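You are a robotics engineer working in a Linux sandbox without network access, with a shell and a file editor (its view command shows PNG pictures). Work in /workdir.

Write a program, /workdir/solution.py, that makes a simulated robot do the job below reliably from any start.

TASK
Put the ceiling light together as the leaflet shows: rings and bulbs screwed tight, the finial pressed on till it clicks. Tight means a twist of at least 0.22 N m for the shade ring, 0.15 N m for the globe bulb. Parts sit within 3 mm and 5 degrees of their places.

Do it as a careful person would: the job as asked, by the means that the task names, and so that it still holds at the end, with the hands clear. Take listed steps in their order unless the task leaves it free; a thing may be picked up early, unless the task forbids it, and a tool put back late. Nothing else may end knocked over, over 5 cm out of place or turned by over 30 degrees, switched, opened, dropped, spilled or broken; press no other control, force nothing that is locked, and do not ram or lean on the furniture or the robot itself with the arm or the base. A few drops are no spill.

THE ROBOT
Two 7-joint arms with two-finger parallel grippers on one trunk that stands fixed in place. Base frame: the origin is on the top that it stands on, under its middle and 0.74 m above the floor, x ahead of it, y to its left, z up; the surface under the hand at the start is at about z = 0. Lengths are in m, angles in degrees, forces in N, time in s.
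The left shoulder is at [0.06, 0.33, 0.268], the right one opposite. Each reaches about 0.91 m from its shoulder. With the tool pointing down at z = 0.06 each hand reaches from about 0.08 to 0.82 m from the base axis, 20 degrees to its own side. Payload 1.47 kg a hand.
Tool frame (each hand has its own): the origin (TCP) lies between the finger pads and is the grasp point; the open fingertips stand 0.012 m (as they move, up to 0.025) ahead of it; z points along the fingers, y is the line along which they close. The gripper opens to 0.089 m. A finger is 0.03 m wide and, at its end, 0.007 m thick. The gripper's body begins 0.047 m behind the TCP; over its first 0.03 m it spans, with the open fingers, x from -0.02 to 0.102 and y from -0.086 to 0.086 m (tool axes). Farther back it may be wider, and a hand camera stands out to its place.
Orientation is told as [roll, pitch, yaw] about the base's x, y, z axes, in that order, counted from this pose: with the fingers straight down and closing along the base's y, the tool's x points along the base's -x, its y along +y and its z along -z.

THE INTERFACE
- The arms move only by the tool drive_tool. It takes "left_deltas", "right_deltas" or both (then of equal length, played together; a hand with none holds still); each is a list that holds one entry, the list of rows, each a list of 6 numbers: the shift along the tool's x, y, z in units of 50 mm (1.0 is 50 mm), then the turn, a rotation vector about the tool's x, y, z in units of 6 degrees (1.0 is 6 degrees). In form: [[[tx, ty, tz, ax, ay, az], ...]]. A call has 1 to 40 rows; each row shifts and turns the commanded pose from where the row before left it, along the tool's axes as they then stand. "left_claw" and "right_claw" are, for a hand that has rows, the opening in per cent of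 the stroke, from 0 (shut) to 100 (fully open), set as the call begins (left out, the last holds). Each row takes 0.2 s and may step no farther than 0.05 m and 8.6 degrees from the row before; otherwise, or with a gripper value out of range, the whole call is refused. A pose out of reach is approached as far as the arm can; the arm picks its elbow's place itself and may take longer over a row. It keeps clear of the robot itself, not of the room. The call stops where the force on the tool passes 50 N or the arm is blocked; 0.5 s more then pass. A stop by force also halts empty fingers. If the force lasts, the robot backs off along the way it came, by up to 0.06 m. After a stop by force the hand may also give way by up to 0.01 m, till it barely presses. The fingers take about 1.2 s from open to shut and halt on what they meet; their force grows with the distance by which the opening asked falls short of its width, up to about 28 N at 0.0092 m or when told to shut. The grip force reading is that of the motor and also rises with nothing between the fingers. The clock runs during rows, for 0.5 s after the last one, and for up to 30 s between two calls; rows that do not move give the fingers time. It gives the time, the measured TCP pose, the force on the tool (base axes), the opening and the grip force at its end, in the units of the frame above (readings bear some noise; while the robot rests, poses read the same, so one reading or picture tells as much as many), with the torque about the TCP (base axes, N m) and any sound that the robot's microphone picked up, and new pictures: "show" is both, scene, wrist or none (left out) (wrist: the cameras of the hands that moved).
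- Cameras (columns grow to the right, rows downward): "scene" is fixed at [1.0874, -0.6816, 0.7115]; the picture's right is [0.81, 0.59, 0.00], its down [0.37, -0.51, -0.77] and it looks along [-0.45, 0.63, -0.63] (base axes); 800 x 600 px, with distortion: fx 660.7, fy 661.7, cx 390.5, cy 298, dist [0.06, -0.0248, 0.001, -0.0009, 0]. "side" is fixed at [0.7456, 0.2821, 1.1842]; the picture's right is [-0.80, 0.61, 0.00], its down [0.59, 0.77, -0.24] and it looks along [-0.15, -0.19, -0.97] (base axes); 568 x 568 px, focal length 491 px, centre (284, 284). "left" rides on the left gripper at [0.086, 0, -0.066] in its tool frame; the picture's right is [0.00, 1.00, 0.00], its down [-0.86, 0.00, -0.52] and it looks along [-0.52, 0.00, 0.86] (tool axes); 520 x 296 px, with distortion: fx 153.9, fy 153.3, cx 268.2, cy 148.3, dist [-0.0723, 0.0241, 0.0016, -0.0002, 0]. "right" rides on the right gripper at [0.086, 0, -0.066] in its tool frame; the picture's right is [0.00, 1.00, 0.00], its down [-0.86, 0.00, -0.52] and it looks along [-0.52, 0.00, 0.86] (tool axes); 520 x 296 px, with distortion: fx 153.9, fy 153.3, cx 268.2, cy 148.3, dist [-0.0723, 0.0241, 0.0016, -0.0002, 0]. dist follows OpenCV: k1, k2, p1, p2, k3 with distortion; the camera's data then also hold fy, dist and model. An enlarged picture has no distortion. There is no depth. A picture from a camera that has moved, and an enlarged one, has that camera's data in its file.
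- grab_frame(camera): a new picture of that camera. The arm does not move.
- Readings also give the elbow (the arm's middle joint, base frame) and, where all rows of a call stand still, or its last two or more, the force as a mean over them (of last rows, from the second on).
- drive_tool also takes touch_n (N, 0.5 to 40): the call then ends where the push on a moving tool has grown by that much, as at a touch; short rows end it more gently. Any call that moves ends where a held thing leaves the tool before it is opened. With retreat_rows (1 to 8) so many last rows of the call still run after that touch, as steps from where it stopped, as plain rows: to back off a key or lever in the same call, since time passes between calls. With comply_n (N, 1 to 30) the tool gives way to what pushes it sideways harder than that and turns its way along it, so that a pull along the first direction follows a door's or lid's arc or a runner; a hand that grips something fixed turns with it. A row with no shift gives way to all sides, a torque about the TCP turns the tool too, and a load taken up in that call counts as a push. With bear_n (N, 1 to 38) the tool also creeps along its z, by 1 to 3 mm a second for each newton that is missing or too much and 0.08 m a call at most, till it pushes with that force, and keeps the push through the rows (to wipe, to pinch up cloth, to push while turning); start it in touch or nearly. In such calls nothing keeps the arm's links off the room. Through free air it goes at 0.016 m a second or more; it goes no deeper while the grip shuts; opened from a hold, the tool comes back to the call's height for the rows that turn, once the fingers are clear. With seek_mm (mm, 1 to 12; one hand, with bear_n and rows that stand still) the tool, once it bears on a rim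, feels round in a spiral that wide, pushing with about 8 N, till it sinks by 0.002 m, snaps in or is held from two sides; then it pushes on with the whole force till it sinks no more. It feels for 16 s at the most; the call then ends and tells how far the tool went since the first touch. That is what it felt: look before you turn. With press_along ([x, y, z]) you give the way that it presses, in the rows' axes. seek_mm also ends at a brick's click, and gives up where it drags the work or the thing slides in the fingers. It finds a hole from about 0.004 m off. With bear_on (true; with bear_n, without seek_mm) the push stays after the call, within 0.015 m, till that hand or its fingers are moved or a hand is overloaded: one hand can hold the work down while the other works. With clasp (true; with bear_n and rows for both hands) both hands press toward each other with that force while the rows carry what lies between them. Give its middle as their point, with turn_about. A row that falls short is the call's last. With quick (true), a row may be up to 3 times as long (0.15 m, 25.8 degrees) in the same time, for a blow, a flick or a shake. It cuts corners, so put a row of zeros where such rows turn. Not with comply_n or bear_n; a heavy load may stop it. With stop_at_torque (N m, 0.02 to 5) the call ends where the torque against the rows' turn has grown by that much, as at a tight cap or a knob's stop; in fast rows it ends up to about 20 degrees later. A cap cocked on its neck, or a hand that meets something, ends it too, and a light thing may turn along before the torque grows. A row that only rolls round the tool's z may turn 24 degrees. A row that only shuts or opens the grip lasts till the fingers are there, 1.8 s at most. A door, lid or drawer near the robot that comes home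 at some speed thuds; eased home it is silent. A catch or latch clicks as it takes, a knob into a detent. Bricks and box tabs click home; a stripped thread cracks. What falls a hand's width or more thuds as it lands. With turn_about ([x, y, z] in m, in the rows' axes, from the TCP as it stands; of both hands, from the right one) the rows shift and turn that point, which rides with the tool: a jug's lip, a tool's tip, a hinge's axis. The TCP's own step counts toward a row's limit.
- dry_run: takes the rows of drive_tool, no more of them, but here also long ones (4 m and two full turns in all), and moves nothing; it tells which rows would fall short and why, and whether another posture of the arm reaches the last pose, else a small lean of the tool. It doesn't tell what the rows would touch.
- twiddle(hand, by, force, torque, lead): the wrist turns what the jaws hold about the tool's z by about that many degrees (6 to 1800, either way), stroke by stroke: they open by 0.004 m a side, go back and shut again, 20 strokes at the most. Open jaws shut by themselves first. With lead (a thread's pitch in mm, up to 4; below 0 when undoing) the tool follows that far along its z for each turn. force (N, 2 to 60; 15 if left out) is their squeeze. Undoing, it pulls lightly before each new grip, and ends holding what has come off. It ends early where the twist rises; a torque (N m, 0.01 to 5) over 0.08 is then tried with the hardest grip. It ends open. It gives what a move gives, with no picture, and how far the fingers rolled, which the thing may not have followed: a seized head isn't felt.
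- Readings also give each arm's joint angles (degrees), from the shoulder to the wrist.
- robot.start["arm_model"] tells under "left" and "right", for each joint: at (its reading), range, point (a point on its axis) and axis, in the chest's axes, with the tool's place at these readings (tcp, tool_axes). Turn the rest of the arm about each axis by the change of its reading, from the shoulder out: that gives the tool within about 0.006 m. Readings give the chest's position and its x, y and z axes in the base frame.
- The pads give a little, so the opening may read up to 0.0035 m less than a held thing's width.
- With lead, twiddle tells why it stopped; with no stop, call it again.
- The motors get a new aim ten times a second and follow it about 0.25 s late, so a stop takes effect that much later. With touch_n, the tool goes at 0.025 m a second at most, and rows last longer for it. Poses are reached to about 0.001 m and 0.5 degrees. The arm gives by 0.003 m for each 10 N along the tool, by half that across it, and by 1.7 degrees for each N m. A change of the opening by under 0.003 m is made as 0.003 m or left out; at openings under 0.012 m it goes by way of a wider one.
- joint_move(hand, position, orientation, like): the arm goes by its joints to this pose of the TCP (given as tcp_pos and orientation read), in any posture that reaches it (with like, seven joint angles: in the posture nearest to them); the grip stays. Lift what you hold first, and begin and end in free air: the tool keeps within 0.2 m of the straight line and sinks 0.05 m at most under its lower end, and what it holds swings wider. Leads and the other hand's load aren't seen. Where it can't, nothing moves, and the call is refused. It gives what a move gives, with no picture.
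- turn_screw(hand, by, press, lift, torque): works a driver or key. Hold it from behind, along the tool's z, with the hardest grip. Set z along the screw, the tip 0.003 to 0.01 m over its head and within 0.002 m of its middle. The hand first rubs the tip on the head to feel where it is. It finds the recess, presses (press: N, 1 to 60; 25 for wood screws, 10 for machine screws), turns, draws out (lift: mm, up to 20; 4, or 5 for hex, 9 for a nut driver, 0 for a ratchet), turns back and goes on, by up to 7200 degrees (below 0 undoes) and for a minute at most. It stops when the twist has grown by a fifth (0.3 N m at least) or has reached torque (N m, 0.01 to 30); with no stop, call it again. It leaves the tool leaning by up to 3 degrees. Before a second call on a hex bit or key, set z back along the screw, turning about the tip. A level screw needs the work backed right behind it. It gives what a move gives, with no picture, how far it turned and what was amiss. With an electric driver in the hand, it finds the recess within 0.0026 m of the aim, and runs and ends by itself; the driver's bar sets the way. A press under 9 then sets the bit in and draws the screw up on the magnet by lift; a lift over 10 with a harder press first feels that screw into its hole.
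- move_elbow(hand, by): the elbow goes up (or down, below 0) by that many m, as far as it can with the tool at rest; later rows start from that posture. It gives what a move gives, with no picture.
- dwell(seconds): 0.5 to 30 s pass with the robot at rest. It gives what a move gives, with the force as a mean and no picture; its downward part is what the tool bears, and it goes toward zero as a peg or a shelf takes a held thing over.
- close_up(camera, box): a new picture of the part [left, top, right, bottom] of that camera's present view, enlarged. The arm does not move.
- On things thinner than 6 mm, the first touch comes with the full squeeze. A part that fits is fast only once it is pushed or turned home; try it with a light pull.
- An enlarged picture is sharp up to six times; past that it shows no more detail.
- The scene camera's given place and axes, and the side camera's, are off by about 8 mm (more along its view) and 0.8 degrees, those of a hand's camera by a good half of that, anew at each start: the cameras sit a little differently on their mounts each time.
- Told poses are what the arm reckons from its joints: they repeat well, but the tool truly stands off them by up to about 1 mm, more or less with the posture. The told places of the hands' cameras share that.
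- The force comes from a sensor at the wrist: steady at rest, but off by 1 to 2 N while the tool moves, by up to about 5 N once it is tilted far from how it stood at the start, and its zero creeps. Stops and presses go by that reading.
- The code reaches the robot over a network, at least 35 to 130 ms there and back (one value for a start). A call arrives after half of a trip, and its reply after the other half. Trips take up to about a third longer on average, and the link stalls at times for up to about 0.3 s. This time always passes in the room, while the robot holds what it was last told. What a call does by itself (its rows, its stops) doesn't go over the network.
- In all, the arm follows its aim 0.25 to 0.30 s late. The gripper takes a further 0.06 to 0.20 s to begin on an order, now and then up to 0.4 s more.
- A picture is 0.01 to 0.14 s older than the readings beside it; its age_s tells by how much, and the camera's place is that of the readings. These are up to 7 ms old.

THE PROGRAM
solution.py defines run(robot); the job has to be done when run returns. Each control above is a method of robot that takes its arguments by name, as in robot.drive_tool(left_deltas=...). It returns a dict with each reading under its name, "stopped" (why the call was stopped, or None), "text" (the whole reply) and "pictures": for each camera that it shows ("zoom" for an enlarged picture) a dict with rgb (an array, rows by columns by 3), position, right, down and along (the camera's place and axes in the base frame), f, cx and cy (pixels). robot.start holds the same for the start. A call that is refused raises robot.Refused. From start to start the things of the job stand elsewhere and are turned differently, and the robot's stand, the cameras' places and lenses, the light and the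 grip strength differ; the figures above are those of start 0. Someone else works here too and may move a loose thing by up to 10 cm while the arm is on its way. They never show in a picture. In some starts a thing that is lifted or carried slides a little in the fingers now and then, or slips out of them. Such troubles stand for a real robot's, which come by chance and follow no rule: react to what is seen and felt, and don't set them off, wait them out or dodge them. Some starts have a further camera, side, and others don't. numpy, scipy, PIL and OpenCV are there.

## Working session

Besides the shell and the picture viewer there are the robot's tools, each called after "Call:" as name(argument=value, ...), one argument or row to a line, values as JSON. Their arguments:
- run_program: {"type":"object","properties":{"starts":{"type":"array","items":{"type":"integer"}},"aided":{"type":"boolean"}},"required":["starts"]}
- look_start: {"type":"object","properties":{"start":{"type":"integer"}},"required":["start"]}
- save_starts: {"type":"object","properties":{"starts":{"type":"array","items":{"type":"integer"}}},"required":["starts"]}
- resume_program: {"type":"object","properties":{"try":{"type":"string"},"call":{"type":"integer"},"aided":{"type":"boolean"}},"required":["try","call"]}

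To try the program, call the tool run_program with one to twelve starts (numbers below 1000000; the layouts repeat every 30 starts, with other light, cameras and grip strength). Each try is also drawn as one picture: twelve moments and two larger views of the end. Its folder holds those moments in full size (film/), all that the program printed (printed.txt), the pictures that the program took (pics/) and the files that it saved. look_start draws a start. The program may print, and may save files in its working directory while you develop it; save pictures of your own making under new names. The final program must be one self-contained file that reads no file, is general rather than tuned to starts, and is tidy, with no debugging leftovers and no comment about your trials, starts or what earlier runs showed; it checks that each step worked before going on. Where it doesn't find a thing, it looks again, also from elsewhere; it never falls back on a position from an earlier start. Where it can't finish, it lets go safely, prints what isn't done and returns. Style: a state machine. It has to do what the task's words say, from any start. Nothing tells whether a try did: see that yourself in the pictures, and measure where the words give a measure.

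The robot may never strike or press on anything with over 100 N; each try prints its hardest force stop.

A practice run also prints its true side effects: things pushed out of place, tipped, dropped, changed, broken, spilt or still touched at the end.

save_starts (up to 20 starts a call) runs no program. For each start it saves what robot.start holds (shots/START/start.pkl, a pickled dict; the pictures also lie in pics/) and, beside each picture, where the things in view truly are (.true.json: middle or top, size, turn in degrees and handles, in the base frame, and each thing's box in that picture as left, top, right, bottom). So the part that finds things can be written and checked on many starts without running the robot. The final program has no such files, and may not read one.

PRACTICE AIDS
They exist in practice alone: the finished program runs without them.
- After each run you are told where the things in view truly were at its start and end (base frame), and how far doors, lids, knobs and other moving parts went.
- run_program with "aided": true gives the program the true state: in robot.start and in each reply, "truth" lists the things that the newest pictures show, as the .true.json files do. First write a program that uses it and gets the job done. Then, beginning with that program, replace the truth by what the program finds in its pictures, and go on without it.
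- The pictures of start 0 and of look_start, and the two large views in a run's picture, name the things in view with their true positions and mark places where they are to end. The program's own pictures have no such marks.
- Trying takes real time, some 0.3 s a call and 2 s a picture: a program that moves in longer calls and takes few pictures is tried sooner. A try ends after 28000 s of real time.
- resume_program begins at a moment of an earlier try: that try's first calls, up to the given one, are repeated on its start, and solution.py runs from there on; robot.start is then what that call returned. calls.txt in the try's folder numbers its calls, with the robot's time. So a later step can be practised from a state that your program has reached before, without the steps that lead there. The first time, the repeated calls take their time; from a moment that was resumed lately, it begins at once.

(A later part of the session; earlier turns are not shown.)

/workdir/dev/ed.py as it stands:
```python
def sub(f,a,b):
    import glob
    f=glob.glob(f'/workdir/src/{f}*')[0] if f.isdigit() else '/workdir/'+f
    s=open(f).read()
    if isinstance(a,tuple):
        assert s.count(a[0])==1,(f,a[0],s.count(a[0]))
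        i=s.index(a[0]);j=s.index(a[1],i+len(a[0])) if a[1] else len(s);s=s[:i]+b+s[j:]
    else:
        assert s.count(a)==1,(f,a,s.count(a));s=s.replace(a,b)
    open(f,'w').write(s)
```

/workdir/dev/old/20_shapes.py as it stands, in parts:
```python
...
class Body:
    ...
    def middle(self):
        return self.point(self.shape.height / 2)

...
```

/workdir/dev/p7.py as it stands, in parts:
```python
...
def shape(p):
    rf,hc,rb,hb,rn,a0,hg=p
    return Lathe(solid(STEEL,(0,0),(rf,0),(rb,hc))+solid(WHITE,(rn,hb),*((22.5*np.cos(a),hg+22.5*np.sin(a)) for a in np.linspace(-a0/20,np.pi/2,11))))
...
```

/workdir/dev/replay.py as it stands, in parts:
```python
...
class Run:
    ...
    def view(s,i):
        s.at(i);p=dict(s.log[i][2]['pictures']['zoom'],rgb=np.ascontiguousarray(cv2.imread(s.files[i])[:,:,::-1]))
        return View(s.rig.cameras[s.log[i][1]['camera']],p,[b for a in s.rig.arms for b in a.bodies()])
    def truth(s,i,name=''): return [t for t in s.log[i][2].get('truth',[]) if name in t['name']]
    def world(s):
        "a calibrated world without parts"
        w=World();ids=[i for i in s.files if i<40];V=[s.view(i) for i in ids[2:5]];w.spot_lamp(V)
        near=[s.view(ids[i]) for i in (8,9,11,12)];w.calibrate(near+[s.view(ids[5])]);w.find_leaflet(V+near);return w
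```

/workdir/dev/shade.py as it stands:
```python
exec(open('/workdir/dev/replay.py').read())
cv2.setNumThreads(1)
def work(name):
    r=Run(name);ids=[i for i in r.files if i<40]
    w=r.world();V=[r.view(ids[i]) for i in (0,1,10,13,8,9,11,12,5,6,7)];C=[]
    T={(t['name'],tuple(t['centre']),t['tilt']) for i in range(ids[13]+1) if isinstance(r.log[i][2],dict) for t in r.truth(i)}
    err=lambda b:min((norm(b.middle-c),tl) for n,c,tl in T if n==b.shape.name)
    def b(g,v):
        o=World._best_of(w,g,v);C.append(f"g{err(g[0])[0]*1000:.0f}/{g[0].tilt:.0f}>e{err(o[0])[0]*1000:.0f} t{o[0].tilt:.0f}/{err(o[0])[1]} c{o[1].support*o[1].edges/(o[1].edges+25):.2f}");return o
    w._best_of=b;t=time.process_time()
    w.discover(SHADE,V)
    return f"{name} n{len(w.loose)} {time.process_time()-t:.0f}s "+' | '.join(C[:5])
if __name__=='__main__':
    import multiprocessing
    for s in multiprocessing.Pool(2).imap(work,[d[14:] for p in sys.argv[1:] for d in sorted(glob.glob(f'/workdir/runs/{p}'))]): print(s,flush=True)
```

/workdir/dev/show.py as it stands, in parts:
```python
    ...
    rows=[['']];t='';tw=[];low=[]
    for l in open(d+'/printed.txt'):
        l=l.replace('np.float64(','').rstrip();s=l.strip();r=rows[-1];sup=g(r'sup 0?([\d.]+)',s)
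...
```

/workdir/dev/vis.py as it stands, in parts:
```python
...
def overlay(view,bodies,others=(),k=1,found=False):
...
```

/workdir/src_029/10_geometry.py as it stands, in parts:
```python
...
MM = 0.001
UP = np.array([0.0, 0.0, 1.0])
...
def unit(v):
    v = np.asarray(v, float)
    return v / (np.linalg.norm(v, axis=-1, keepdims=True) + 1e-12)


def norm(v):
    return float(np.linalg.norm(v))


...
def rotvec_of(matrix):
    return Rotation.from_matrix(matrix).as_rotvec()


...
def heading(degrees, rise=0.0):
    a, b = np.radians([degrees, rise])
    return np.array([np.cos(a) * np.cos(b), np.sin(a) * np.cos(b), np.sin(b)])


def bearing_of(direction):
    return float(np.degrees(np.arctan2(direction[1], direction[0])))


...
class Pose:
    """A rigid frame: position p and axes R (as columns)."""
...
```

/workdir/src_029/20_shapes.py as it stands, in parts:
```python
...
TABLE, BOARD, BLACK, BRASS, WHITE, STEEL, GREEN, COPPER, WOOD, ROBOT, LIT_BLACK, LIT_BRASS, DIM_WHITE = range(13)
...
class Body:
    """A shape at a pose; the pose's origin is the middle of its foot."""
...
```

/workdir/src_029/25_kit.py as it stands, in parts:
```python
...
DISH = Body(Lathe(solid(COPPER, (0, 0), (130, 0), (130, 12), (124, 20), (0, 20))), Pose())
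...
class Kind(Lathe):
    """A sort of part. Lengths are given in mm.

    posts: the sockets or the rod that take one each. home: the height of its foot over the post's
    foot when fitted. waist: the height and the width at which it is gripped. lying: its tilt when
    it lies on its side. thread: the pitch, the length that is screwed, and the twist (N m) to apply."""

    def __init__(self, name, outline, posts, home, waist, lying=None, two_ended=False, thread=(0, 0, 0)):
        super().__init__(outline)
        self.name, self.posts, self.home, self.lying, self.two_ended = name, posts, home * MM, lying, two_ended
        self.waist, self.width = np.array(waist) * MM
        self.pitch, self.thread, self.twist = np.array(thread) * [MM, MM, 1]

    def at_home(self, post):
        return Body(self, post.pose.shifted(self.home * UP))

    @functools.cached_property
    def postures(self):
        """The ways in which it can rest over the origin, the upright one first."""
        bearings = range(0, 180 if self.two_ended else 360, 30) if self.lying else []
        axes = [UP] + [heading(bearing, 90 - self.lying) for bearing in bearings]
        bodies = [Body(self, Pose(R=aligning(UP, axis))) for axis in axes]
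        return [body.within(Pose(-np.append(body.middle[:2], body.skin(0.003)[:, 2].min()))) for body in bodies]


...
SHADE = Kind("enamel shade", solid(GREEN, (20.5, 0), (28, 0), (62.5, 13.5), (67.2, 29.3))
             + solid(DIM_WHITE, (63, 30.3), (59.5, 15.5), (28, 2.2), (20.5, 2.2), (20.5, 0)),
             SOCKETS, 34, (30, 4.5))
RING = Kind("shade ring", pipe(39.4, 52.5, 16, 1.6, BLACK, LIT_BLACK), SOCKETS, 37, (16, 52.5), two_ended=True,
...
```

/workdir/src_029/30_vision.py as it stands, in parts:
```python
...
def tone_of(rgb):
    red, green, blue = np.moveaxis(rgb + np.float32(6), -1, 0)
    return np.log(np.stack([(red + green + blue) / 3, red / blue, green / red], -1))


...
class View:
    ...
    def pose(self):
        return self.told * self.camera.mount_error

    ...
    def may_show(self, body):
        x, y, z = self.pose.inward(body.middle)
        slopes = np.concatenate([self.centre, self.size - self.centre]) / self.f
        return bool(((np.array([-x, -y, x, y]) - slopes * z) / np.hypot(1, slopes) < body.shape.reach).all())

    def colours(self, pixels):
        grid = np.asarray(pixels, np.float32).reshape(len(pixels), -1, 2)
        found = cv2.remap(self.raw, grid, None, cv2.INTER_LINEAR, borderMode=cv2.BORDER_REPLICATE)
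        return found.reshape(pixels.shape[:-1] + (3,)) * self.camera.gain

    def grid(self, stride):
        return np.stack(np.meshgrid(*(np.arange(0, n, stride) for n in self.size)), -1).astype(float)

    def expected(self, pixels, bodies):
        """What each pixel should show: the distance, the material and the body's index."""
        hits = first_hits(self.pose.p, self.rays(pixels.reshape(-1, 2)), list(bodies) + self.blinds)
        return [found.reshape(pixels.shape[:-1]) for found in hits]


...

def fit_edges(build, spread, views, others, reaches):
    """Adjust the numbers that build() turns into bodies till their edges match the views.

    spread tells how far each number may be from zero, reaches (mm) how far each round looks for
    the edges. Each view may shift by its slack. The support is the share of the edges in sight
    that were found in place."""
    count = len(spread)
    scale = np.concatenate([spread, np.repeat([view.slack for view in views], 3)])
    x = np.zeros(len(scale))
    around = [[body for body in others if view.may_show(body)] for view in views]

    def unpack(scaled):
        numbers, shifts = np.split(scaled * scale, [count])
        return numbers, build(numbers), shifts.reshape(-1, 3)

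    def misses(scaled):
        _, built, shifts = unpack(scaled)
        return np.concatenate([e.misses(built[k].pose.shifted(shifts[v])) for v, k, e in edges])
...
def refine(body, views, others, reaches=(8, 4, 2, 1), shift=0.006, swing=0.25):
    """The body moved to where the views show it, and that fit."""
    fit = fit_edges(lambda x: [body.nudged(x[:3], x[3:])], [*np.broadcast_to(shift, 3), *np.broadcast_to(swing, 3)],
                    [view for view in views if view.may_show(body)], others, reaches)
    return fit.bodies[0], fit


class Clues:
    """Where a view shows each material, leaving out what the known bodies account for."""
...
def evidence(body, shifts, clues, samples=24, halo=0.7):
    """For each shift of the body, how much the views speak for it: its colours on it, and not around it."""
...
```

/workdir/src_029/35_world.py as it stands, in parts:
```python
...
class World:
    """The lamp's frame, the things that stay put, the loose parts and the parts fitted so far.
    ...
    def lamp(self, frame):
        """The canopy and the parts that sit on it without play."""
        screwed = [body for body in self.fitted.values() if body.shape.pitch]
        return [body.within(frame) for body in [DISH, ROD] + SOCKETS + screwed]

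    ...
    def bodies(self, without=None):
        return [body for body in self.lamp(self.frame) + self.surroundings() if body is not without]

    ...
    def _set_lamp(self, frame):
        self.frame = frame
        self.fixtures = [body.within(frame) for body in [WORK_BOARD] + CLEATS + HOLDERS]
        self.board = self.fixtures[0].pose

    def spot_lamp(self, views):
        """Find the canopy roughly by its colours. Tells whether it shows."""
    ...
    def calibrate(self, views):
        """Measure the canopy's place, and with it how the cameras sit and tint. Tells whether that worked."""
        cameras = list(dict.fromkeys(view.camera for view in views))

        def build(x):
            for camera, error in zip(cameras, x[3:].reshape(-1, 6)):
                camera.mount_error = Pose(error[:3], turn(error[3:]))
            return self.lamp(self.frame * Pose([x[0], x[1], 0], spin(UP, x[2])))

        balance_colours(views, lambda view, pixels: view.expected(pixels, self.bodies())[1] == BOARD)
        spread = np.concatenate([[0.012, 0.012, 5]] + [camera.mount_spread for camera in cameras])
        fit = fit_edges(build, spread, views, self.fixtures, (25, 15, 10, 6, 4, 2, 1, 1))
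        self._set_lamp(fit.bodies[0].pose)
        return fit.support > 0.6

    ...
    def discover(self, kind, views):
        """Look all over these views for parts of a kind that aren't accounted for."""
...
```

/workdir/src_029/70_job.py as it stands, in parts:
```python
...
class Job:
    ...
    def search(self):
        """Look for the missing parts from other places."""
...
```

```bash
cd /workdir && sed -i "s/t\['tilt'\])/t.get('tilt'))/" dev/shade.py; export OMP_NUM_THREADS=1; python dev/shade.py $(cat tmp/tipped.txt) 2>&1 | tail -30
```

```text
032_start25 n2 4s g7/0>e4 t0/0 c0.69 | g2/0>e1 t0/0 c0.38 | g19/0>e15 t0/16 c0.21 | g329/0>e329 t0/16 c0.00 | g329/0>e327 t0/0 c0.01
032_start20 n3 2s g3/0>e1 t0/0 c0.65 | g3/0>e1 t0/0 c0.63 | g280/0>e282 t0/16 c0.03 | g29/0>e3 t15/16 c0.73
032_start26 n3 2s g3/0>e2 t0/0 c0.65 | g5/0>e1 t0/0 c0.70 | g10/0>e4 t14/14 c0.69
032_start28 n3 2s g1/0>e2 t0/0 c0.77 | g4/0>e2 t0/0 c0.70 | g22/0>e3 t12/13 c0.71
028_start12 n3 3s g4/0>e1 t0/0 c0.69 | g2/0>e2 t0/0 c0.68 | g26/0>e11 t15/15 c0.44 | g350/0>e349 t0/0 c0.01 | g357/0>e359 t0/15 c0.01
028_start34 n3 2s g2/0>e1 t0/0 c0.70 | g4/0>e1 t0/0 c0.74 | g18/0>e3 t15/15 c0.70
028_start43 n3 2s g1/0>e2 t0/0 c0.78 | g2/0>e1 t0/0 c0.63 | g6/0>e2 t14/15 c0.74
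028_start48 n3 2s g3/0>e1 t0/0 c0.71 | g4/0>e1 t0/0 c0.73 | g11/0>e2 t15/15 c0.72
028_start68 n3 2s g1/0>e1 t0/0 c0.70 | g5/0>e2 t0/0 c0.68 | g21/0>e3 t15/16 c0.66
029_start41 n3 2s g3/0>e1 t0/0 c0.70 | g6/0>e2 t0/0 c0.76 | g18/0>e4 t10/11 c0.75
029_start43 n3 2s g1/0>e2 t0/0 c0.78 | g2/0>e1 t0/0 c0.63 | g6/0>e3 t14/15 c0.73
029_start49 n3 2s g3/0>e1 t0/0 c0.73 | g2/0>e1 t0/0 c0.75 | g16/0>e2 t13/14 c0.76
029_start61 n3 2s g1/0>e1 t0/0 c0.65 | g6/0>e2 t0/0 c0.63 | g11/0>e1 t15/15 c0.68
029_start69 n3 2s g5/0>e1 t0/0 c0.70 | g4/0>e1 t0/0 c0.71 | g15/0>e2 t12/13 c0.69
024_start31 n3 2s g2/0>e1 t0/0 c0.69 | g5/0>e1 t0/0 c0.74 | g12/0>e2 t15/15 c0.76
024_start38 n3 2s g5/0>e1 t0/0 c0.77 | g2/0>e1 t0/0 c0.66 | g20/0>e3 t15/16 c0.67
024_start39 n3 2s g5/0>e1 t0/0 c0.78 | g4/0>e2 t0/0 c0.69 | g11/0>e3 t12/13 c0.72
024_start42 n3 2s g2/0>e4 t0/0 c0.73 | g2/0>e1 t0/0 c0.67 | g27/0>e6 t14/15 c0.71
021_start11 n3 2s g2/0>e1 t0/0 c0.68 | g5/0>e1 t0/0 c0.71 | g12/0>e1 t10/11 c0.70
021_start12 n3 2s g4/0>e1 t0/0 c0.70 | g2/0>e2 t0/0 c0.68 | g25/0>e4 t15/15 c0.68
021_start13 n3 2s g3/0>e2 t0/0 c0.79 | g2/0>e2 t0/0 c0.68 | g11/0>e2 t14/15 c0.68
021_start18 n3 2s g4/0>e2 t0/0 c0.63 | g3/0>e1 t0/0 c0.56 | g24/0>e1 t15/15 c0.71
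021_start19 n3 2s g2/0>e1 t0/0 c0.72 | g3/0>e1 t0/0 c0.71 | g21/0>e1 t13/14 c0.74
```

```bash
cd /workdir && cat > tmp/v.py <<'E'
exec(open('/workdir/dev/replay.py').read())
r=Run('032_start25');ids=[i for i in r.files if i<40]
w=r.world();V=[r.view(ids[i]) for i in (0,1,10,13,8,9,11,12,5,6,7)]
w.discover(SHADE,V)
print({n:c.gain for n,c in r.rig.cameras.items()})
b=[x for x in w.loose if x.middle[1]<0][0]
ims=[]
for v in V:
    if v.may_show(b):
        print(v.camera.name, refine(b,[v],w.bodies(without=b),(2,1))[1][3:])
        ims.append(cv2.resize(overlay(v,w.loose,w.fixtures),None,fx=.8,fy=.8))
print([i.shape for i in ims])
H=max(i.shape[0] for i in ims);W=max(i.shape[1] for i in ims)
ims=[cv2.copyMakeBorder(i,0,H-i.shape[0],0,W-i.shape[1],0) for i in ims]
while len(ims)%2: ims.append(0*ims[0])
cv2.imwrite('tmp/a.png',np.vstack([np.hstack(ims[k:k+2]) for k in range(0,len(ims),2)]))
E
OMP_NUM_THREADS=1 python tmp/v.py
```

```text
{'left': array([1.14, 1.15, 1.14], dtype=float32), 'right': array([0.99, 0.98, 0.98], dtype=float32), 'scene': array([1.1 , 1.07, 1.03], dtype=float32)}
right (0.7706043956043955, 224)
right (0.6153846153846151, 219)
right (0.0, 4)
scene (0.0, 49)
scene (0.04602599616450033, 361)
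[(236, 416, 3), (236, 416, 3), (236, 416, 3), (482, 640, 3), (482, 640, 3)]
```

View /workdir/tmp/a.png

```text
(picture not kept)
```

```bash
cd /workdir; cat > dev/scal.py <<'E'
exec(open('/workdir/dev/replay.py').read())
cv2.setNumThreads(1)
def work(name):
    r=Run(name);ids=[i for i in r.files if i<40]
    w=r.world();sc=r.rig.cameras['scene']
    sup=[]
    for i in (5,8,9,11,12):
        v=r.view(ids[i]);v.slack=1e-5
        sup.append(fit_edges(lambda x:w.lamp(w.frame),[1e-5],[v],w.fixtures,(1,)).support)
    T={(tuple(t['centre']),t.get('tilt')) for i in range(ids[13]+1) if isinstance(r.log[i][2],dict) for t in r.truth(i,'enamel')}
    off=[]
    for c,tl in sorted(T,key=lambda t:t[0][1]):
        if tl>0: continue
        v=r.view(ids[6 if c[1]<0 else 7]);v.slack=0.02
        b=Body(SHADE,Pose(np.array(c)-[0,0,.0157]))
        f=fit_edges(lambda x:[b],[1e-5],[v],w.fixtures,(20,12,6,3,1))
        off.append(f"{norm(np.cross(f.shifts[0],unit(b.middle-v.pose.p)))*1000:.1f}({f.support:.1f})")
    return f"{name[:3]}_{name[9:]} sup {np.round(sup,2)} {np.round(sc.mount_error.p*1000)} {np.round(np.degrees(rotvec_of(sc.mount_error.R)),1)} off {' '.join(off)}"
if __name__=='__main__':
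    import multiprocessing
    for s in multiprocessing.Pool(2).imap(work,[d[14:] for p in sys.argv[1:] for d in sorted(glob.glob(f'/workdir/runs/{p}')) if not d.endswith('032_start22')]): print(s,flush=True)
E
export OMP_NUM_THREADS=1; python dev/scal.py '032*' '029*' '028*' 2>&1 | tail -40
```

```text
032_20 sup [0.82 0.86 0.77 0.85 0.85] [7. 1. 7.] [ 0.1 -0.4  0.3] off 1.7(0.7) 1.2(0.7)
032_21 sup [0.94 0.88 0.83 0.91 0.89] [ -2.   0. -14.] [ 0.5 -0.5 -0.9] off 1.7(0.6) 1.3(0.7) 0.6(0.7)
032_23 sup [0.92 0.84 0.89 0.9  0.86] [ -1.  -1. -15.] [-0.3 -0.1 -0.3] off 0.2(0.7) 0.6(0.7) 1.7(0.5)
032_24 sup [0.93 0.78 0.88 0.88 0.85] [-2. -2.  2.] [-0.4 -0.  -0. ] off 1.6(0.6) 1.5(0.7) 0.1(0.8)
032_25 sup [0.39 0.87 0.91 0.89 0.79] [ -7.   3. -11.] [-1.1 -0.3 -0.5] off 12.0(0.6) 8.6(0.7)
032_26 sup [0.9  0.57 0.91 0.9  0.86] [  2.   3. -10.] [-0.3  0.1 -0.3] off 1.7(0.6) 1.6(0.5)
032_27 sup [0.94 0.67 0.88 0.72 0.82] [-1.  0. -3.] [-0.4  0.2 -0.3] off 1.8(0.8) 2.1(0.7) 2.5(0.5)
032_28 sup [0.91 0.82 0.9  0.9  0.88] [ 1. -2. -9.] [-0.2  0.5  0.3] off 2.5(0.8) 2.0(0.8)
032_29 sup [0.9  0.81 0.9  0.83 0.75] [-1.  0. -5.] [-0.2  0.1 -0.9] off 1.9(0.7) 1.8(0.6) 1.4(0.9)
029_41 sup [0.9  0.88 0.81 0.86 0.89] [-3. -5. -3.] [-0.1 -0.8  0.7] off 0.8(0.7) 2.2(0.8)
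029_43 sup [0.87 0.78 0.89 0.9  0.85] [ 0. -2. -1.] [0.2 0.4 0.1] off 2.0(0.6) 2.2(0.7)
029_44 sup [0.9  0.82 0.86 0.77 0.86] [ 1.  3. -1.] [ 0.5 -0.1  0.9] off 2.6(0.6) 2.8(0.5) 0.8(0.7)
029_47 sup [0.92 0.81 0.87 0.79 0.87] [ 3.  4. -9.] [-0.2 -0.3  0.1] off 2.2(0.7) 2.5(0.8) 1.2(0.6)
029_49 sup [0.86 0.85 0.67 0.87 0.88] [ 1. -2. -2.] [0.9 0.  0. ] off 1.0(0.7) 0.8(0.7)
029_61 sup [0.93 0.8  0.89 0.7  0.89] [-3. -1. -1.] [-0.1 -0.3 -0.6] off 2.8(0.5) 1.1(0.7)
029_62 sup [0.9  0.84 0.88 0.91 0.81] [-2. -2.  2.] [0.3 0.2 0.3] off 0.9(0.7) 0.4(0.7) 1.4(0.6)
029_63 sup [0.86 0.79 0.84 0.8  0.89] [ 1. -5. -6.] [ 0.2  0.5 -0.7] off 3.1(0.7) 2.8(0.7) 1.9(0.8)
029_66 sup [0.91 0.81 0.87 0.8  0.82] [-1.  0.  6.] [-0.   0.4 -0.3] off 2.5(0.7) 2.6(0.7) 1.7(0.7)
029_67 sup [0.84 0.84 0.85 0.91 0.87] [ 1. -6. -2.] [ 0.1 -0.1  0.2] off 1.8(0.6) 1.6(0.5) 2.5(0.7)
029_69 sup [0.86 0.8  0.89 0.88 0.85] [ 2. -6. -3.] [0.1 0.7 0.1] off 1.2(0.7) 1.6(0.7)
029_70 sup [0.92 0.9  0.87 0.89 0.82] [-1.  1. -7.] [ 0.  -0.8  0.1] off 1.9(0.6) 1.9(0.6) 0.6(0.7)
028_12 sup [0.75 0.89 0.87 0.8  0.89] [-6.  5. 10.] [ 0.5 -0.6  0.2] off 1.1(0.6) 2.2(0.8)
028_30 sup [0.88 0.85 0.88 0.9  0.73] [1. 5. 5.] [0.5 0.6 0.6] off 1.0(0.7) 0.2(0.7) 0.9(0.5)
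028_34 sup [0.89 0.77 0.9  0.92 0.86] [  1.  -2. -11.] [ 0.1  0.4 -0.3] off 1.0(0.7) 0.8(0.7)
028_36 sup [0.9  0.85 0.91 0.9  0.86] [  1.  -2. -13.] [0.5 0.  0.3] off 1.5(0.6) 2.0(0.6) 1.5(0.7)
028_43 sup [0.86 0.82 0.89 0.92 0.87] [ 0. -2. -1.] [0.2 0.3 0.1] off 2.0(0.6) 2.2(0.7)
028_44 sup [0.9  0.83 0.85 0.81 0.87] [ 1.  3. -1.] [ 0.5 -0.1  0.9] off 2.8(0.6) 3.0(0.5) 0.8(0.7)
028_45 sup [0.93 0.72 0.85 0.88 0.85] [ 3. -0. 18.] [ 0.3 -0.1 -0.3] off 2.3(0.7) 2.0(0.7) 0.4(0.7)
028_46 sup [0.94 0.87 0.84 0.92 0.89] [ 2.  1. -4.] [ 0.4  0.1 -0.1] off 2.8(0.7) 2.7(0.7)
028_48 sup [0.89 0.72 0.92 0.9  0.83] [ 2. -4. -6.] [-0.5  0.2  0.1] off 0.9(0.7) 0.8(0.7)
028_6 sup [0.92 0.82 0.89 0.83 0.87] [ -0.  -1. -12.] [-0.2 -0.1 -0.3] off 1.5(0.7) 1.6(0.7) 1.2(0.7)
028_65 sup [0.9  0.85 0.8  0.58 0.88] [-0. -5. -2.] [0.2 0.2 0. ] off 0.7(0.7) 1.0(0.7) 0.5(0.7)
028_68 sup [0.88 0.77 0.86 0.74 0.87] [-0. -5. -4.] [-0.3 -0.2  0.4] off 0.8(0.7) 2.3(0.6)
```

```bash
cd /workdir && grep -n "def circle" -A6 src/*.py; grep -n "def heading" -A4 src/*.py; grep -n "lying\|postures" src/*.py | grep -v "^src/25"; cat > tmp/e.py <<'E'
exec(open('dev/ed.py').read())
sub('30','def fit_edges(build, spread, views, others, reaches):','def fit_edges(build, spread, views, others, reaches, first=0.0):')
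sub('30','''    spread tells how far each number may be from zero, reaches (mm) how far each round looks for
    the edges. Each view may shift by its slack. The support is the share of the edges in sight
    that were found in place."""''','''    spread tells how far each number may be from zero, first where they begin, and reaches (mm) how
    far each round looks for the edges. Each view may shift by its slack. The support is the share
    of the edges in sight that were found in place."""''')
sub('30','''    x = np.zeros(len(scale))
''','''    x = np.concatenate([first / scale[:count], np.zeros(3 * len(views))])
''')
sub('35','''        fit = fit_edges(build, spread, views, self.fixtures, (25, 15, 10, 6, 4, 2, 1, 1))
        self._set_lamp(fit.bodies[0].pose)
''','''        # The last view's camera stands so far off that its picture can miss by more than the edges are sought.
        swings = [np.zeros(3)] + [0.025 * heading(bearing) for bearing in range(0, 360, 60)]
        fit = max((fit_edges(build, spread, views, self.fixtures, (25, 15, 10, 6, 4, 2, 1, 1),
                             np.pad(swing, (len(spread) - 3, 0))) for swing in swings), key=lambda fit: fit.support)
        self._set_lamp(build(fit.numbers)[0].pose)
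''')
E
python tmp/e.py; export OMP_NUM_THREADS=1; time python dev/scal.py '032*' '028_start12' '028_start65' 2>&1 | tail -40
```

```text
src/10_geometry.py:70:def circle(radius, step):
src/10_geometry.py-71-    """Angles of points that lie about one step apart on a circle."""
src/10_geometry.py-72-    count = max(8, int(2 * np.pi * radius / step))
src/10_geometry.py-73-    return np.arange(count) * (2 * np.pi / count)
src/10_geometry.py-74-
src/10_geometry.py-75-
src/10_geometry.py-76-def cylindrical(radius, angles, height):
src/10_geometry.py:61:def heading(degrees, rise=0.0):
src/10_geometry.py-62-    a, b = np.radians([degrees, rise])
src/10_geometry.py-63-    return np.array([np.cos(a) * np.cos(b), np.sin(a) * np.cos(b), np.sin(b)])
src/10_geometry.py-64-
src/10_geometry.py-65-
src/30_vision.py:260:def likely_spots(postures, places, clues):
src/30_vision.py:261:    """Yields, best first, spots where the colours suit a body: each as its postures there, best first."""
src/30_vision.py:262:    reach = postures[0].shape.reach
src/30_vision.py:263:    rough = np.max([evidence(body, places, clues, 8) for body in postures[:2]], axis=0)
src/30_vision.py:265:    scores = np.max([evidence(body, places, clues) for body in postures[::2]], axis=0)
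src/30_vision.py:269:        fine = np.stack([evidence(body, near, clues, 120, halo=0) for body in postures])
src/30_vision.py:270:        yield [postures[k].within(Pose(near[fine[k].argmax()])) for k in np.argsort(-fine.max(1))]
src/35_world.py:144:        tilt = min((0, kind.lying or 0), key=lambda tilt: abs(tilt - body.tilt))
src/35_world.py:174:        spots = itertools.islice(likely_spots(kind.postures, places, clues), self.missing(kind) + 6)
src/35_world.py:212:            found.append(self._best_of([posture.within(ground) for posture in part.shape.postures], views))
src/60_planner.py:94:            postures = [model.solve(pose, twist) for pose in (high, low) if pose]
src/60_planner.py:95:            if rolling and postures[-1] is not None:
src/60_planner.py:96:                postures += [model.solve(low, rolled, margin=2) for rolled in model.rolled_twists(postures[-1])]
src/60_planner.py:97:            if any(joints is None for joints in postures):
src/60_planner.py:98:                if not twist and any(joints is None for joints in postures[:2]):
src/60_planner.py:101:            if np.ptp(postures[:2], axis=0).max() > 50:
src/60_planner.py:103:            gap = min(self.elbow_room(model.limbs(joints)) for joints in postures)
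src/60_planner.py:104:            swing, _, _, elbow, _, wrist, _ = np.transpose(postures)
src/60_planner.py:109:            options.append(Stance(cost if gap > 0.004 else np.inf, postures[0]))
src/60_planner.py:137:        """A lying part that is hemmed in at its sides can be lifted out by its ends."""
src/60_planner.py:212:        """The postures between these two by which the arm keeps clear of everything, if need be narrowly."""
src/60_planner.py:220:        model, postures = self.arm.model, np.linspace(start, end, 3 + int(abs(end - start).max() / 8))
src/60_planner.py:221:        tools = [model.forward(joints)[0] for joints in postures]
src/60_planner.py:223:                    self.elbow_room([load.within(tool)]) if load else 1.0) for joints, tool in zip(postures, tools)]
032_20 sup [0.82 0.86 0.77 0.85 0.85] [7. 1. 7.] [ 0.1 -0.4  0.3] off 1.7(0.7) 1.2(0.7)
032_21 sup [0.94 0.88 0.83 0.91 0.89] [ -2.   0. -14.] [ 0.5 -0.5 -0.9] off 1.7(0.6) 1.3(0.7) 0.6(0.7)
032_23 sup [0.92 0.85 0.89 0.9  0.86] [ -1.  -1. -15.] [-0.3 -0.1 -0.3] off 0.2(0.7) 0.6(0.7) 1.7(0.5)
032_24 sup [0.93 0.77 0.88 0.88 0.85] [-2. -2.  2.] [-0.4 -0.  -0. ] off 1.6(0.6) 1.5(0.7) 0.1(0.8)
032_25 sup [0.61 0.87 0.9  0.89 0.82] [-8.  1. -1.] [-1.6 -0.2 -0.7] off 1.5(0.7) 2.8(0.7)
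032_26 sup [0.9  0.57 0.91 0.9  0.86] [  2.   3. -10.] [-0.3  0.1 -0.3] off 1.7(0.6) 1.6(0.5)
032_27 sup [0.94 0.67 0.88 0.72 0.82] [-1.  0. -3.] [-0.4  0.2 -0.3] off 1.8(0.8) 2.1(0.7) 2.5(0.5)
032_28 sup [0.91 0.82 0.9  0.9  0.88] [ 1. -2. -9.] [-0.2  0.5  0.3] off 2.5(0.8) 2.0(0.8)
032_29 sup [0.9  0.81 0.9  0.84 0.75] [-1.  0. -5.] [-0.2  0.1 -0.9] off 1.9(0.7) 1.8(0.6) 1.4(0.9)
028_12 sup [0.75 0.89 0.87 0.8  0.9 ] [-6.  5. 10.] [ 0.5 -0.6  0.2] off 1.1(0.6) 2.2(0.8)
028_65 sup [0.9  0.85 0.8  0.58 0.88] [-0. -5. -2.] [0.2 0.2 0. ] off 0.7(0.7) 1.0(0.7) 0.5(0.7)
real	0m54.322s
user	1m38.060s
sys	0m0.798s
```

```bash
cd /workdir && cat > tmp/v.py <<'E'
exec(open('/workdir/dev/replay.py').read())
r=Run('032_start25');ids=[i for i in r.files if i<40]
raw=fit_edges
def fit_edges(*a,**k):
    t=time.process_time();f=raw(*a,**k)
    if len(f.numbers)>15: print(round(f.support,3),np.round(f.numbers[-6:-3]*1000),np.round(np.degrees(f.numbers[-3:]),2),round(time.process_time()-t,1))
    return f
w=r.world();v=r.view(ids[5])
cv2.imwrite('tmp/a.png',overlay(v,w.lamp(w.frame),w.fixtures,k=2)[120:950,350:1300])
E
OMP_NUM_THREADS=1 python tmp/v.py
```

```text
0.819 [ -7.   3. -11.] [-1.11 -0.33 -0.54] 0.6
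0.732 [-2. -2. -2.] [ 0.8  -0.73 -0.07] 0.7
0.743 [ 6.  0. -5.] [0.13 1.7  0.65] 0.7
0.737 [5. 3. 2.] [-1.2   1.7   0.22] 0.7
0.908 [-8.  1. -1.] [-1.59 -0.24 -0.66] 0.7
0.908 [-8.  1. -1.] [-1.59 -0.24 -0.66] 0.6
0.809 [ -6.   3. -14.] [-0.96 -0.35 -0.53] 0.6
```

View /workdir/tmp/a.png

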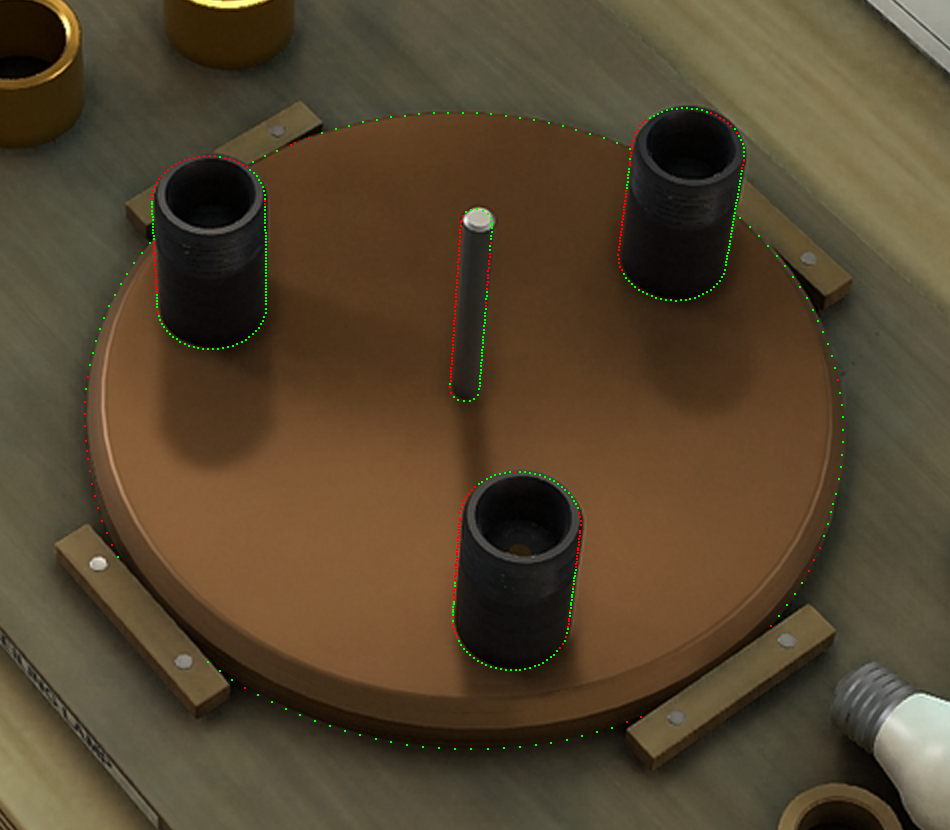

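```bash
cd /workdir && cat > tmp/e.py <<'E'
exec(open('dev/ed.py').read())
sub('25','''    it lies on its side. thread: the pitch, the length that is screwed, and the twist (N m) to apply."""

    def __init__(self, name, outline, posts, home, waist, lying=None, two_ended=False, thread=(0, 0, 0)):
        super().__init__(outline)
        self.name, self.posts, self.home, self.lying, self.two_ended = name, posts, home * MM, lying, two_ended
''','''    it lies on its side. tipped: its tilt when it leans on the board's edge. thread: the pitch, the
    length that is screwed, and the twist (N m) to apply."""

    def __init__(self, name, outline, posts, home, waist, lying=0, tipped=0, two_ended=False, thread=(0, 0, 0)):
        super().__init__(outline)
        self.name, self.posts, self.home = name, posts, home * MM
        self.lying, self.tipped, self.two_ended = lying, tipped, two_ended
''')
sub('25','''        bearings = range(0, 180 if self.two_ended else 360, 30) if self.lying else []
        axes = [UP] + [heading(bearing, 90 - self.lying) for bearing in bearings]
''','''        tilt = self.lying or self.tipped
        bearings = range(0, 180 if self.two_ended else 360, 30) if tilt else []
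        axes = [UP] + [heading(bearing, 90 - tilt) for bearing in bearings]
''')
sub('25','SOCKETS, 34, (30, 4.5))','SOCKETS, 34, (30, 4.5), tipped=15)')
sub('35','min((0, kind.lying or 0),','min((0, kind.lying),')
E
export OMP_NUM_THREADS=1; python dev/shade.py 032_start25; python tmp/e.py; grep -n "\.lying" src/*.py; python dev/shade.py $(cat tmp/tipped.txt) 2>&1 | tail -30
```

```text
032_start25 n3 2s g6/0>e2 t0/0 c0.70 | g2/0>e2 t0/0 c0.68 | g14/0>e2 t15/16 c0.66
src/25_kit.py:25:        self.lying, self.tipped, self.two_ended = lying, tipped, two_ended
src/25_kit.py:35:        tilt = self.lying or self.tipped
src/35_world.py:147:        tilt = min((0, kind.lying), key=lambda tilt: abs(tilt - body.tilt))
032_start25 n3 4s g7/15>e2 t0/0 c0.68 | g9/15>e2 t0/0 c0.70 | g6/15>e3 t15/16 c0.65
032_start20 n3 4s g7/15>e1 t0/0 c0.63 | g3/0>e1 t0/0 c0.65 | g5/15>e3 t15/16 c0.72
032_start26 n3 5s g3/0>e2 t0/0 c0.65 | g5/0>e1 t0/0 c0.70 | g11/15>e3 t14/14 c0.69
032_start28 n3 4s g8/15>e2 t0/0 c0.70 | g7/15>e2 t0/0 c0.78 | g2/15>e2 t12/13 c0.72
028_start12 n3 5s g2/0>e1 t0/0 c0.69 | g8/15>e3 t15/15 c0.69 | g13/15>e2 t0/0 c0.68
028_start34 n3 4s g5/15>e2 t15/15 c0.72 | g11/15>e1 t0/0 c0.75 | g10/15>e1 t0/0 c0.70
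028_start43 n3 5s g1/0>e2 t0/0 c0.78 | g9/15>e2 t14/15 c0.73 | g2/0>e1 t0/0 c0.63
028_start48 n3 5s g3/0>e1 t0/0 c0.71 | g9/15>e1 t0/0 c0.73 | g7/15>e3 t15/15 c0.72
028_start68 n3 4s g10/15>e1 t0/0 c0.70 | g8/15>e3 t15/16 c0.68 | g5/0>e2 t0/0 c0.68
029_start41 n3 5s g4/15>e4 t10/11 c0.75 | g8/15>e1 t0/0 c0.70 | g8/15>e2 t0/0 c0.76
029_start43 n3 4s g1/0>e2 t0/0 c0.78 | g9/15>e2 t14/15 c0.74 | g2/0>e1 t0/0 c0.63
029_start49 n3 5s g3/0>e1 t0/0 c0.73 | g10/15>e1 t0/0 c0.75 | g9/15>e2 t13/14 c0.76
029_start61 n3 5s g6/15>e2 t0/0 c0.63 | g6/15>e3 t15/15 c0.70 | g8/15>e1 t0/0 c0.66
029_start69 n3 5s g6/15>e1 t12/13 c0.69 | g8/15>e1 t0/0 c0.70 | g11/15>e1 t0/0 c0.71
024_start31 n3 5s g6/15>e1 t0/0 c0.69 | g6/15>e3 t14/15 c0.77 | g8/15>e1 t0/0 c0.74
024_start38 n3 5s g10/15>e1 t0/0 c0.77 | g8/15>e2 t15/16 c0.70 | g4/0>e1 t0/0 c0.66
024_start39 n3 4s g6/15>e1 t0/0 c0.78 | g5/15>e3 t12/13 c0.72 | g7/15>e2 t0/0 c0.69
024_start42 n3 4s g8/15>e3 t15/15 c0.71 | g10/15>e4 t0/0 c0.73 | g10/15>e1 t0/0 c0.67
021_start11 n3 5s g3/15>e1 t10/11 c0.72 | g2/0>e1 t0/0 c0.68 | g11/15>e1 t0/0 c0.71
021_start12 n3 5s g6/15>e3 t15/15 c0.69 | g2/0>e1 t0/0 c0.70 | g2/0>e2 t0/0 c0.68
021_start13 n3 4s g8/15>e2 t0/0 c0.79 | g13/15>e1 t0/0 c0.68 | g4/15>e1 t14/15 c0.68
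021_start18 n3 5s g5/0>e2 t0/0 c0.64 | g5/0>e1 t0/0 c0.56 | g8/15>e1 t15/15 c0.71
021_start19 n3 5s g3/0>e1 t0/0 c0.71 | g8/15>e1 t0/0 c0.72 | g3/15>e2 t13/14 c0.75
```

```bash
cd /workdir && sed -i "s/    t=\[t for i in range(10).*/    L=json.load(open(f'shots\/{int(name[9:])%30}\/pics\/000_scene.true.json'));t=[t for t in (L if isinstance(L,list) else L['things']) if 'canopy' in t['name']][0]/" tmp/sp.py; export OMP_NUM_THREADS=1; python tmp/sp.py 2>&1 | tail -20
```

```text
                    ~~~~^^^^^^^^^^^^^^^
    return list(map(*args))
  File "/workdir/tmp/sp.py", line 9, in work
    L=json.load(open(f'shots/{int(name[9:])%30}/pics/000_scene.true.json'));t=[t for t in (L if isinstance(L,list) else L['things']) if 'canopy' in t['name']][0]
                                                                              ~~~~~~~~~~~~~~~~~~~~~~~~~~~~~~~~~~~~~~~~~~~~~~~~~~~~~~~~~~~~~~~~~~~~~~~~~~~~~~~~^^^
IndexError: list index out of range
"""

The above exception was the direct cause of the following exception:

Traceback (most recent call last):
  File "/workdir/tmp/sp.py", line 12, in <module>
    R=multiprocessing.Pool(2).map(work,[d[14:] for p in ('032*','029*','028*','024*','021*') for d in sorted(glob.glob(f'/workdir/runs/{p}'))])
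IndexError: list index out of range
```

```bash
cd /workdir && cat > tmp/sp.py <<'E'
exec(open('/workdir/dev/replay.py').read())
import re
exec(re.sub(r'return black\[k, place\] \+ copper\[kept\[place\]\] > [0-9.]+','return black[k, place], copper[kept[place]]',open('src/35_world.py').read()))
cv2.setNumThreads(1)
def work(name):
    r=Run(name);ids=[i for i in r.files if i<40]
    w=World();b,c=w.spot_lamp([r.view(i) for i in ids[2:5]])
    p=np.array(re.search(r'lamp \[([^\]]*)\]',open(r.d+'printed.txt').read()).group(1).split(),float)/1000
    return (round(b+c,2),name[9:],round(b,2),round(norm((w.frame.p-p)[:2])*1000),round(bearing_of(w.frame.R[:,0])))
import multiprocessing
R=multiprocessing.Pool(2).map(work,[d[14:] for p in ('032*','029*','028*','024*','021*') for d in sorted(glob.glob(f'/workdir/runs/{p}'))])
print(*[' '.join(map(str,x)) for x in sorted(R)[:14]],sep='\n');print(max(x[3] for x in R),max(abs(x[4]) for x in R),np.median([x[0] for x in R]))
E
export OMP_NUM_THREADS=1; python tmp/sp.py 2>&1 | tail -20
```

```text
0.04 22 0.64 16 0
0.37 23 0.62 9 0
0.56 37 0.41 31 0
0.71 16 0.77 17 0
0.71 20 0.73 17 0
0.75 44 0.44 7 6
0.76 44 0.46 7 0
0.77 30 0.78 18 0
0.82 30 0.79 18 0
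0.83 26 0.75 19 0
0.84 33 0.8 7 0
0.84 67 0.67 7 0
0.84 70 0.53 10 0
0.87 25 0.53 6 0
31 6 1.045
```

```bash
cd /workdir && cat > tmp/v.py <<'E'
exec(open('/workdir/dev/replay.py').read())
rows=[]
for n in ('032_start22','032_start23','024_start37'):
    r=Run(n);ids=[i for i in r.files if i<40]
    w=World();V=[r.view(i) for i in ids[2:5]];w.spot_lamp(V)
    g={k:c.gain.copy() for k,c in r.rig.cameras.items()}
    ims=[cv2.resize(overlay(v,w.lamp(w.frame)),(int(240*v.size[0]/v.size[1]),240)) for v in V]
    for v in V:
        m=v.expected(v.grid(4),w.bodies())[1]==COPPER
        print(n,v.camera.name,g[v.camera.name],np.median(tone_of(v.colours(v.grid(4))[m]),axis=0) if m.any() else None, evidence(DISH,w.frame.p[None],[Clues(v,[])],40))
    rows.append(np.hstack(ims))
    r.world();print('   final',{k:c.gain for k,c in r.rig.cameras.items()})
W=max(i.shape[1] for i in rows)
cv2.imwrite('tmp/a.png',np.vstack([cv2.copyMakeBorder(i,0,0,0,W-i.shape[1],0) for i in rows]))
E
OMP_NUM_THREADS=1 python tmp/v.py
```

```text
032_start22 scene [1.02 1.06 1.06] [ 4.25  0.64 -0.26] [-0.05]
032_start22 left [0.9  0.94 0.92] [ 4.46  0.54 -0.23] [-0.25]
032_start22 right [1.1  1.18 1.21] [ 4.25  0.64 -0.23] [-0.3]
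   final {'left': array([1.01, 1.02, 1.01], dtype=float32), 'right': array([1.11, 1.12, 1.12], dtype=float32), 'scene': array([0.98, 0.97, 0.95], dtype=float32)}
032_start23 scene [0.94 0.98 0.98] [ 4.25  0.64 -0.27] [-0.02]
032_start23 left [0.83 0.91 0.93] [ 4.46  0.58 -0.24] [-0.28]
032_start23 right [0.97 0.97 0.97] [ 4.25  0.65 -0.28] [0.06]
   final {'left': array([0.93, 0.92, 0.89], dtype=float32), 'right': array([1.  , 1.  , 0.98], dtype=float32), 'scene': array([0.91, 0.92, 0.91], dtype=float32)}
024_start37 scene [1.   1.02 1.03] [ 4.32  0.68 -0.3 ] [0.29]
024_start37 left [1.29 1.28 1.23] [ 4.42  0.54 -0.24] [-0.21]
024_start37 right [1.04 1.07 1.08] [ 4.27  0.67 -0.27] [0.07]
   final {'left': array([1.26, 1.2 , 1.14], dtype=float32), 'right': array([1.06, 1.07, 1.06], dtype=float32), 'scene': array([1.  , 0.98, 0.96], dtype=float32)}
```

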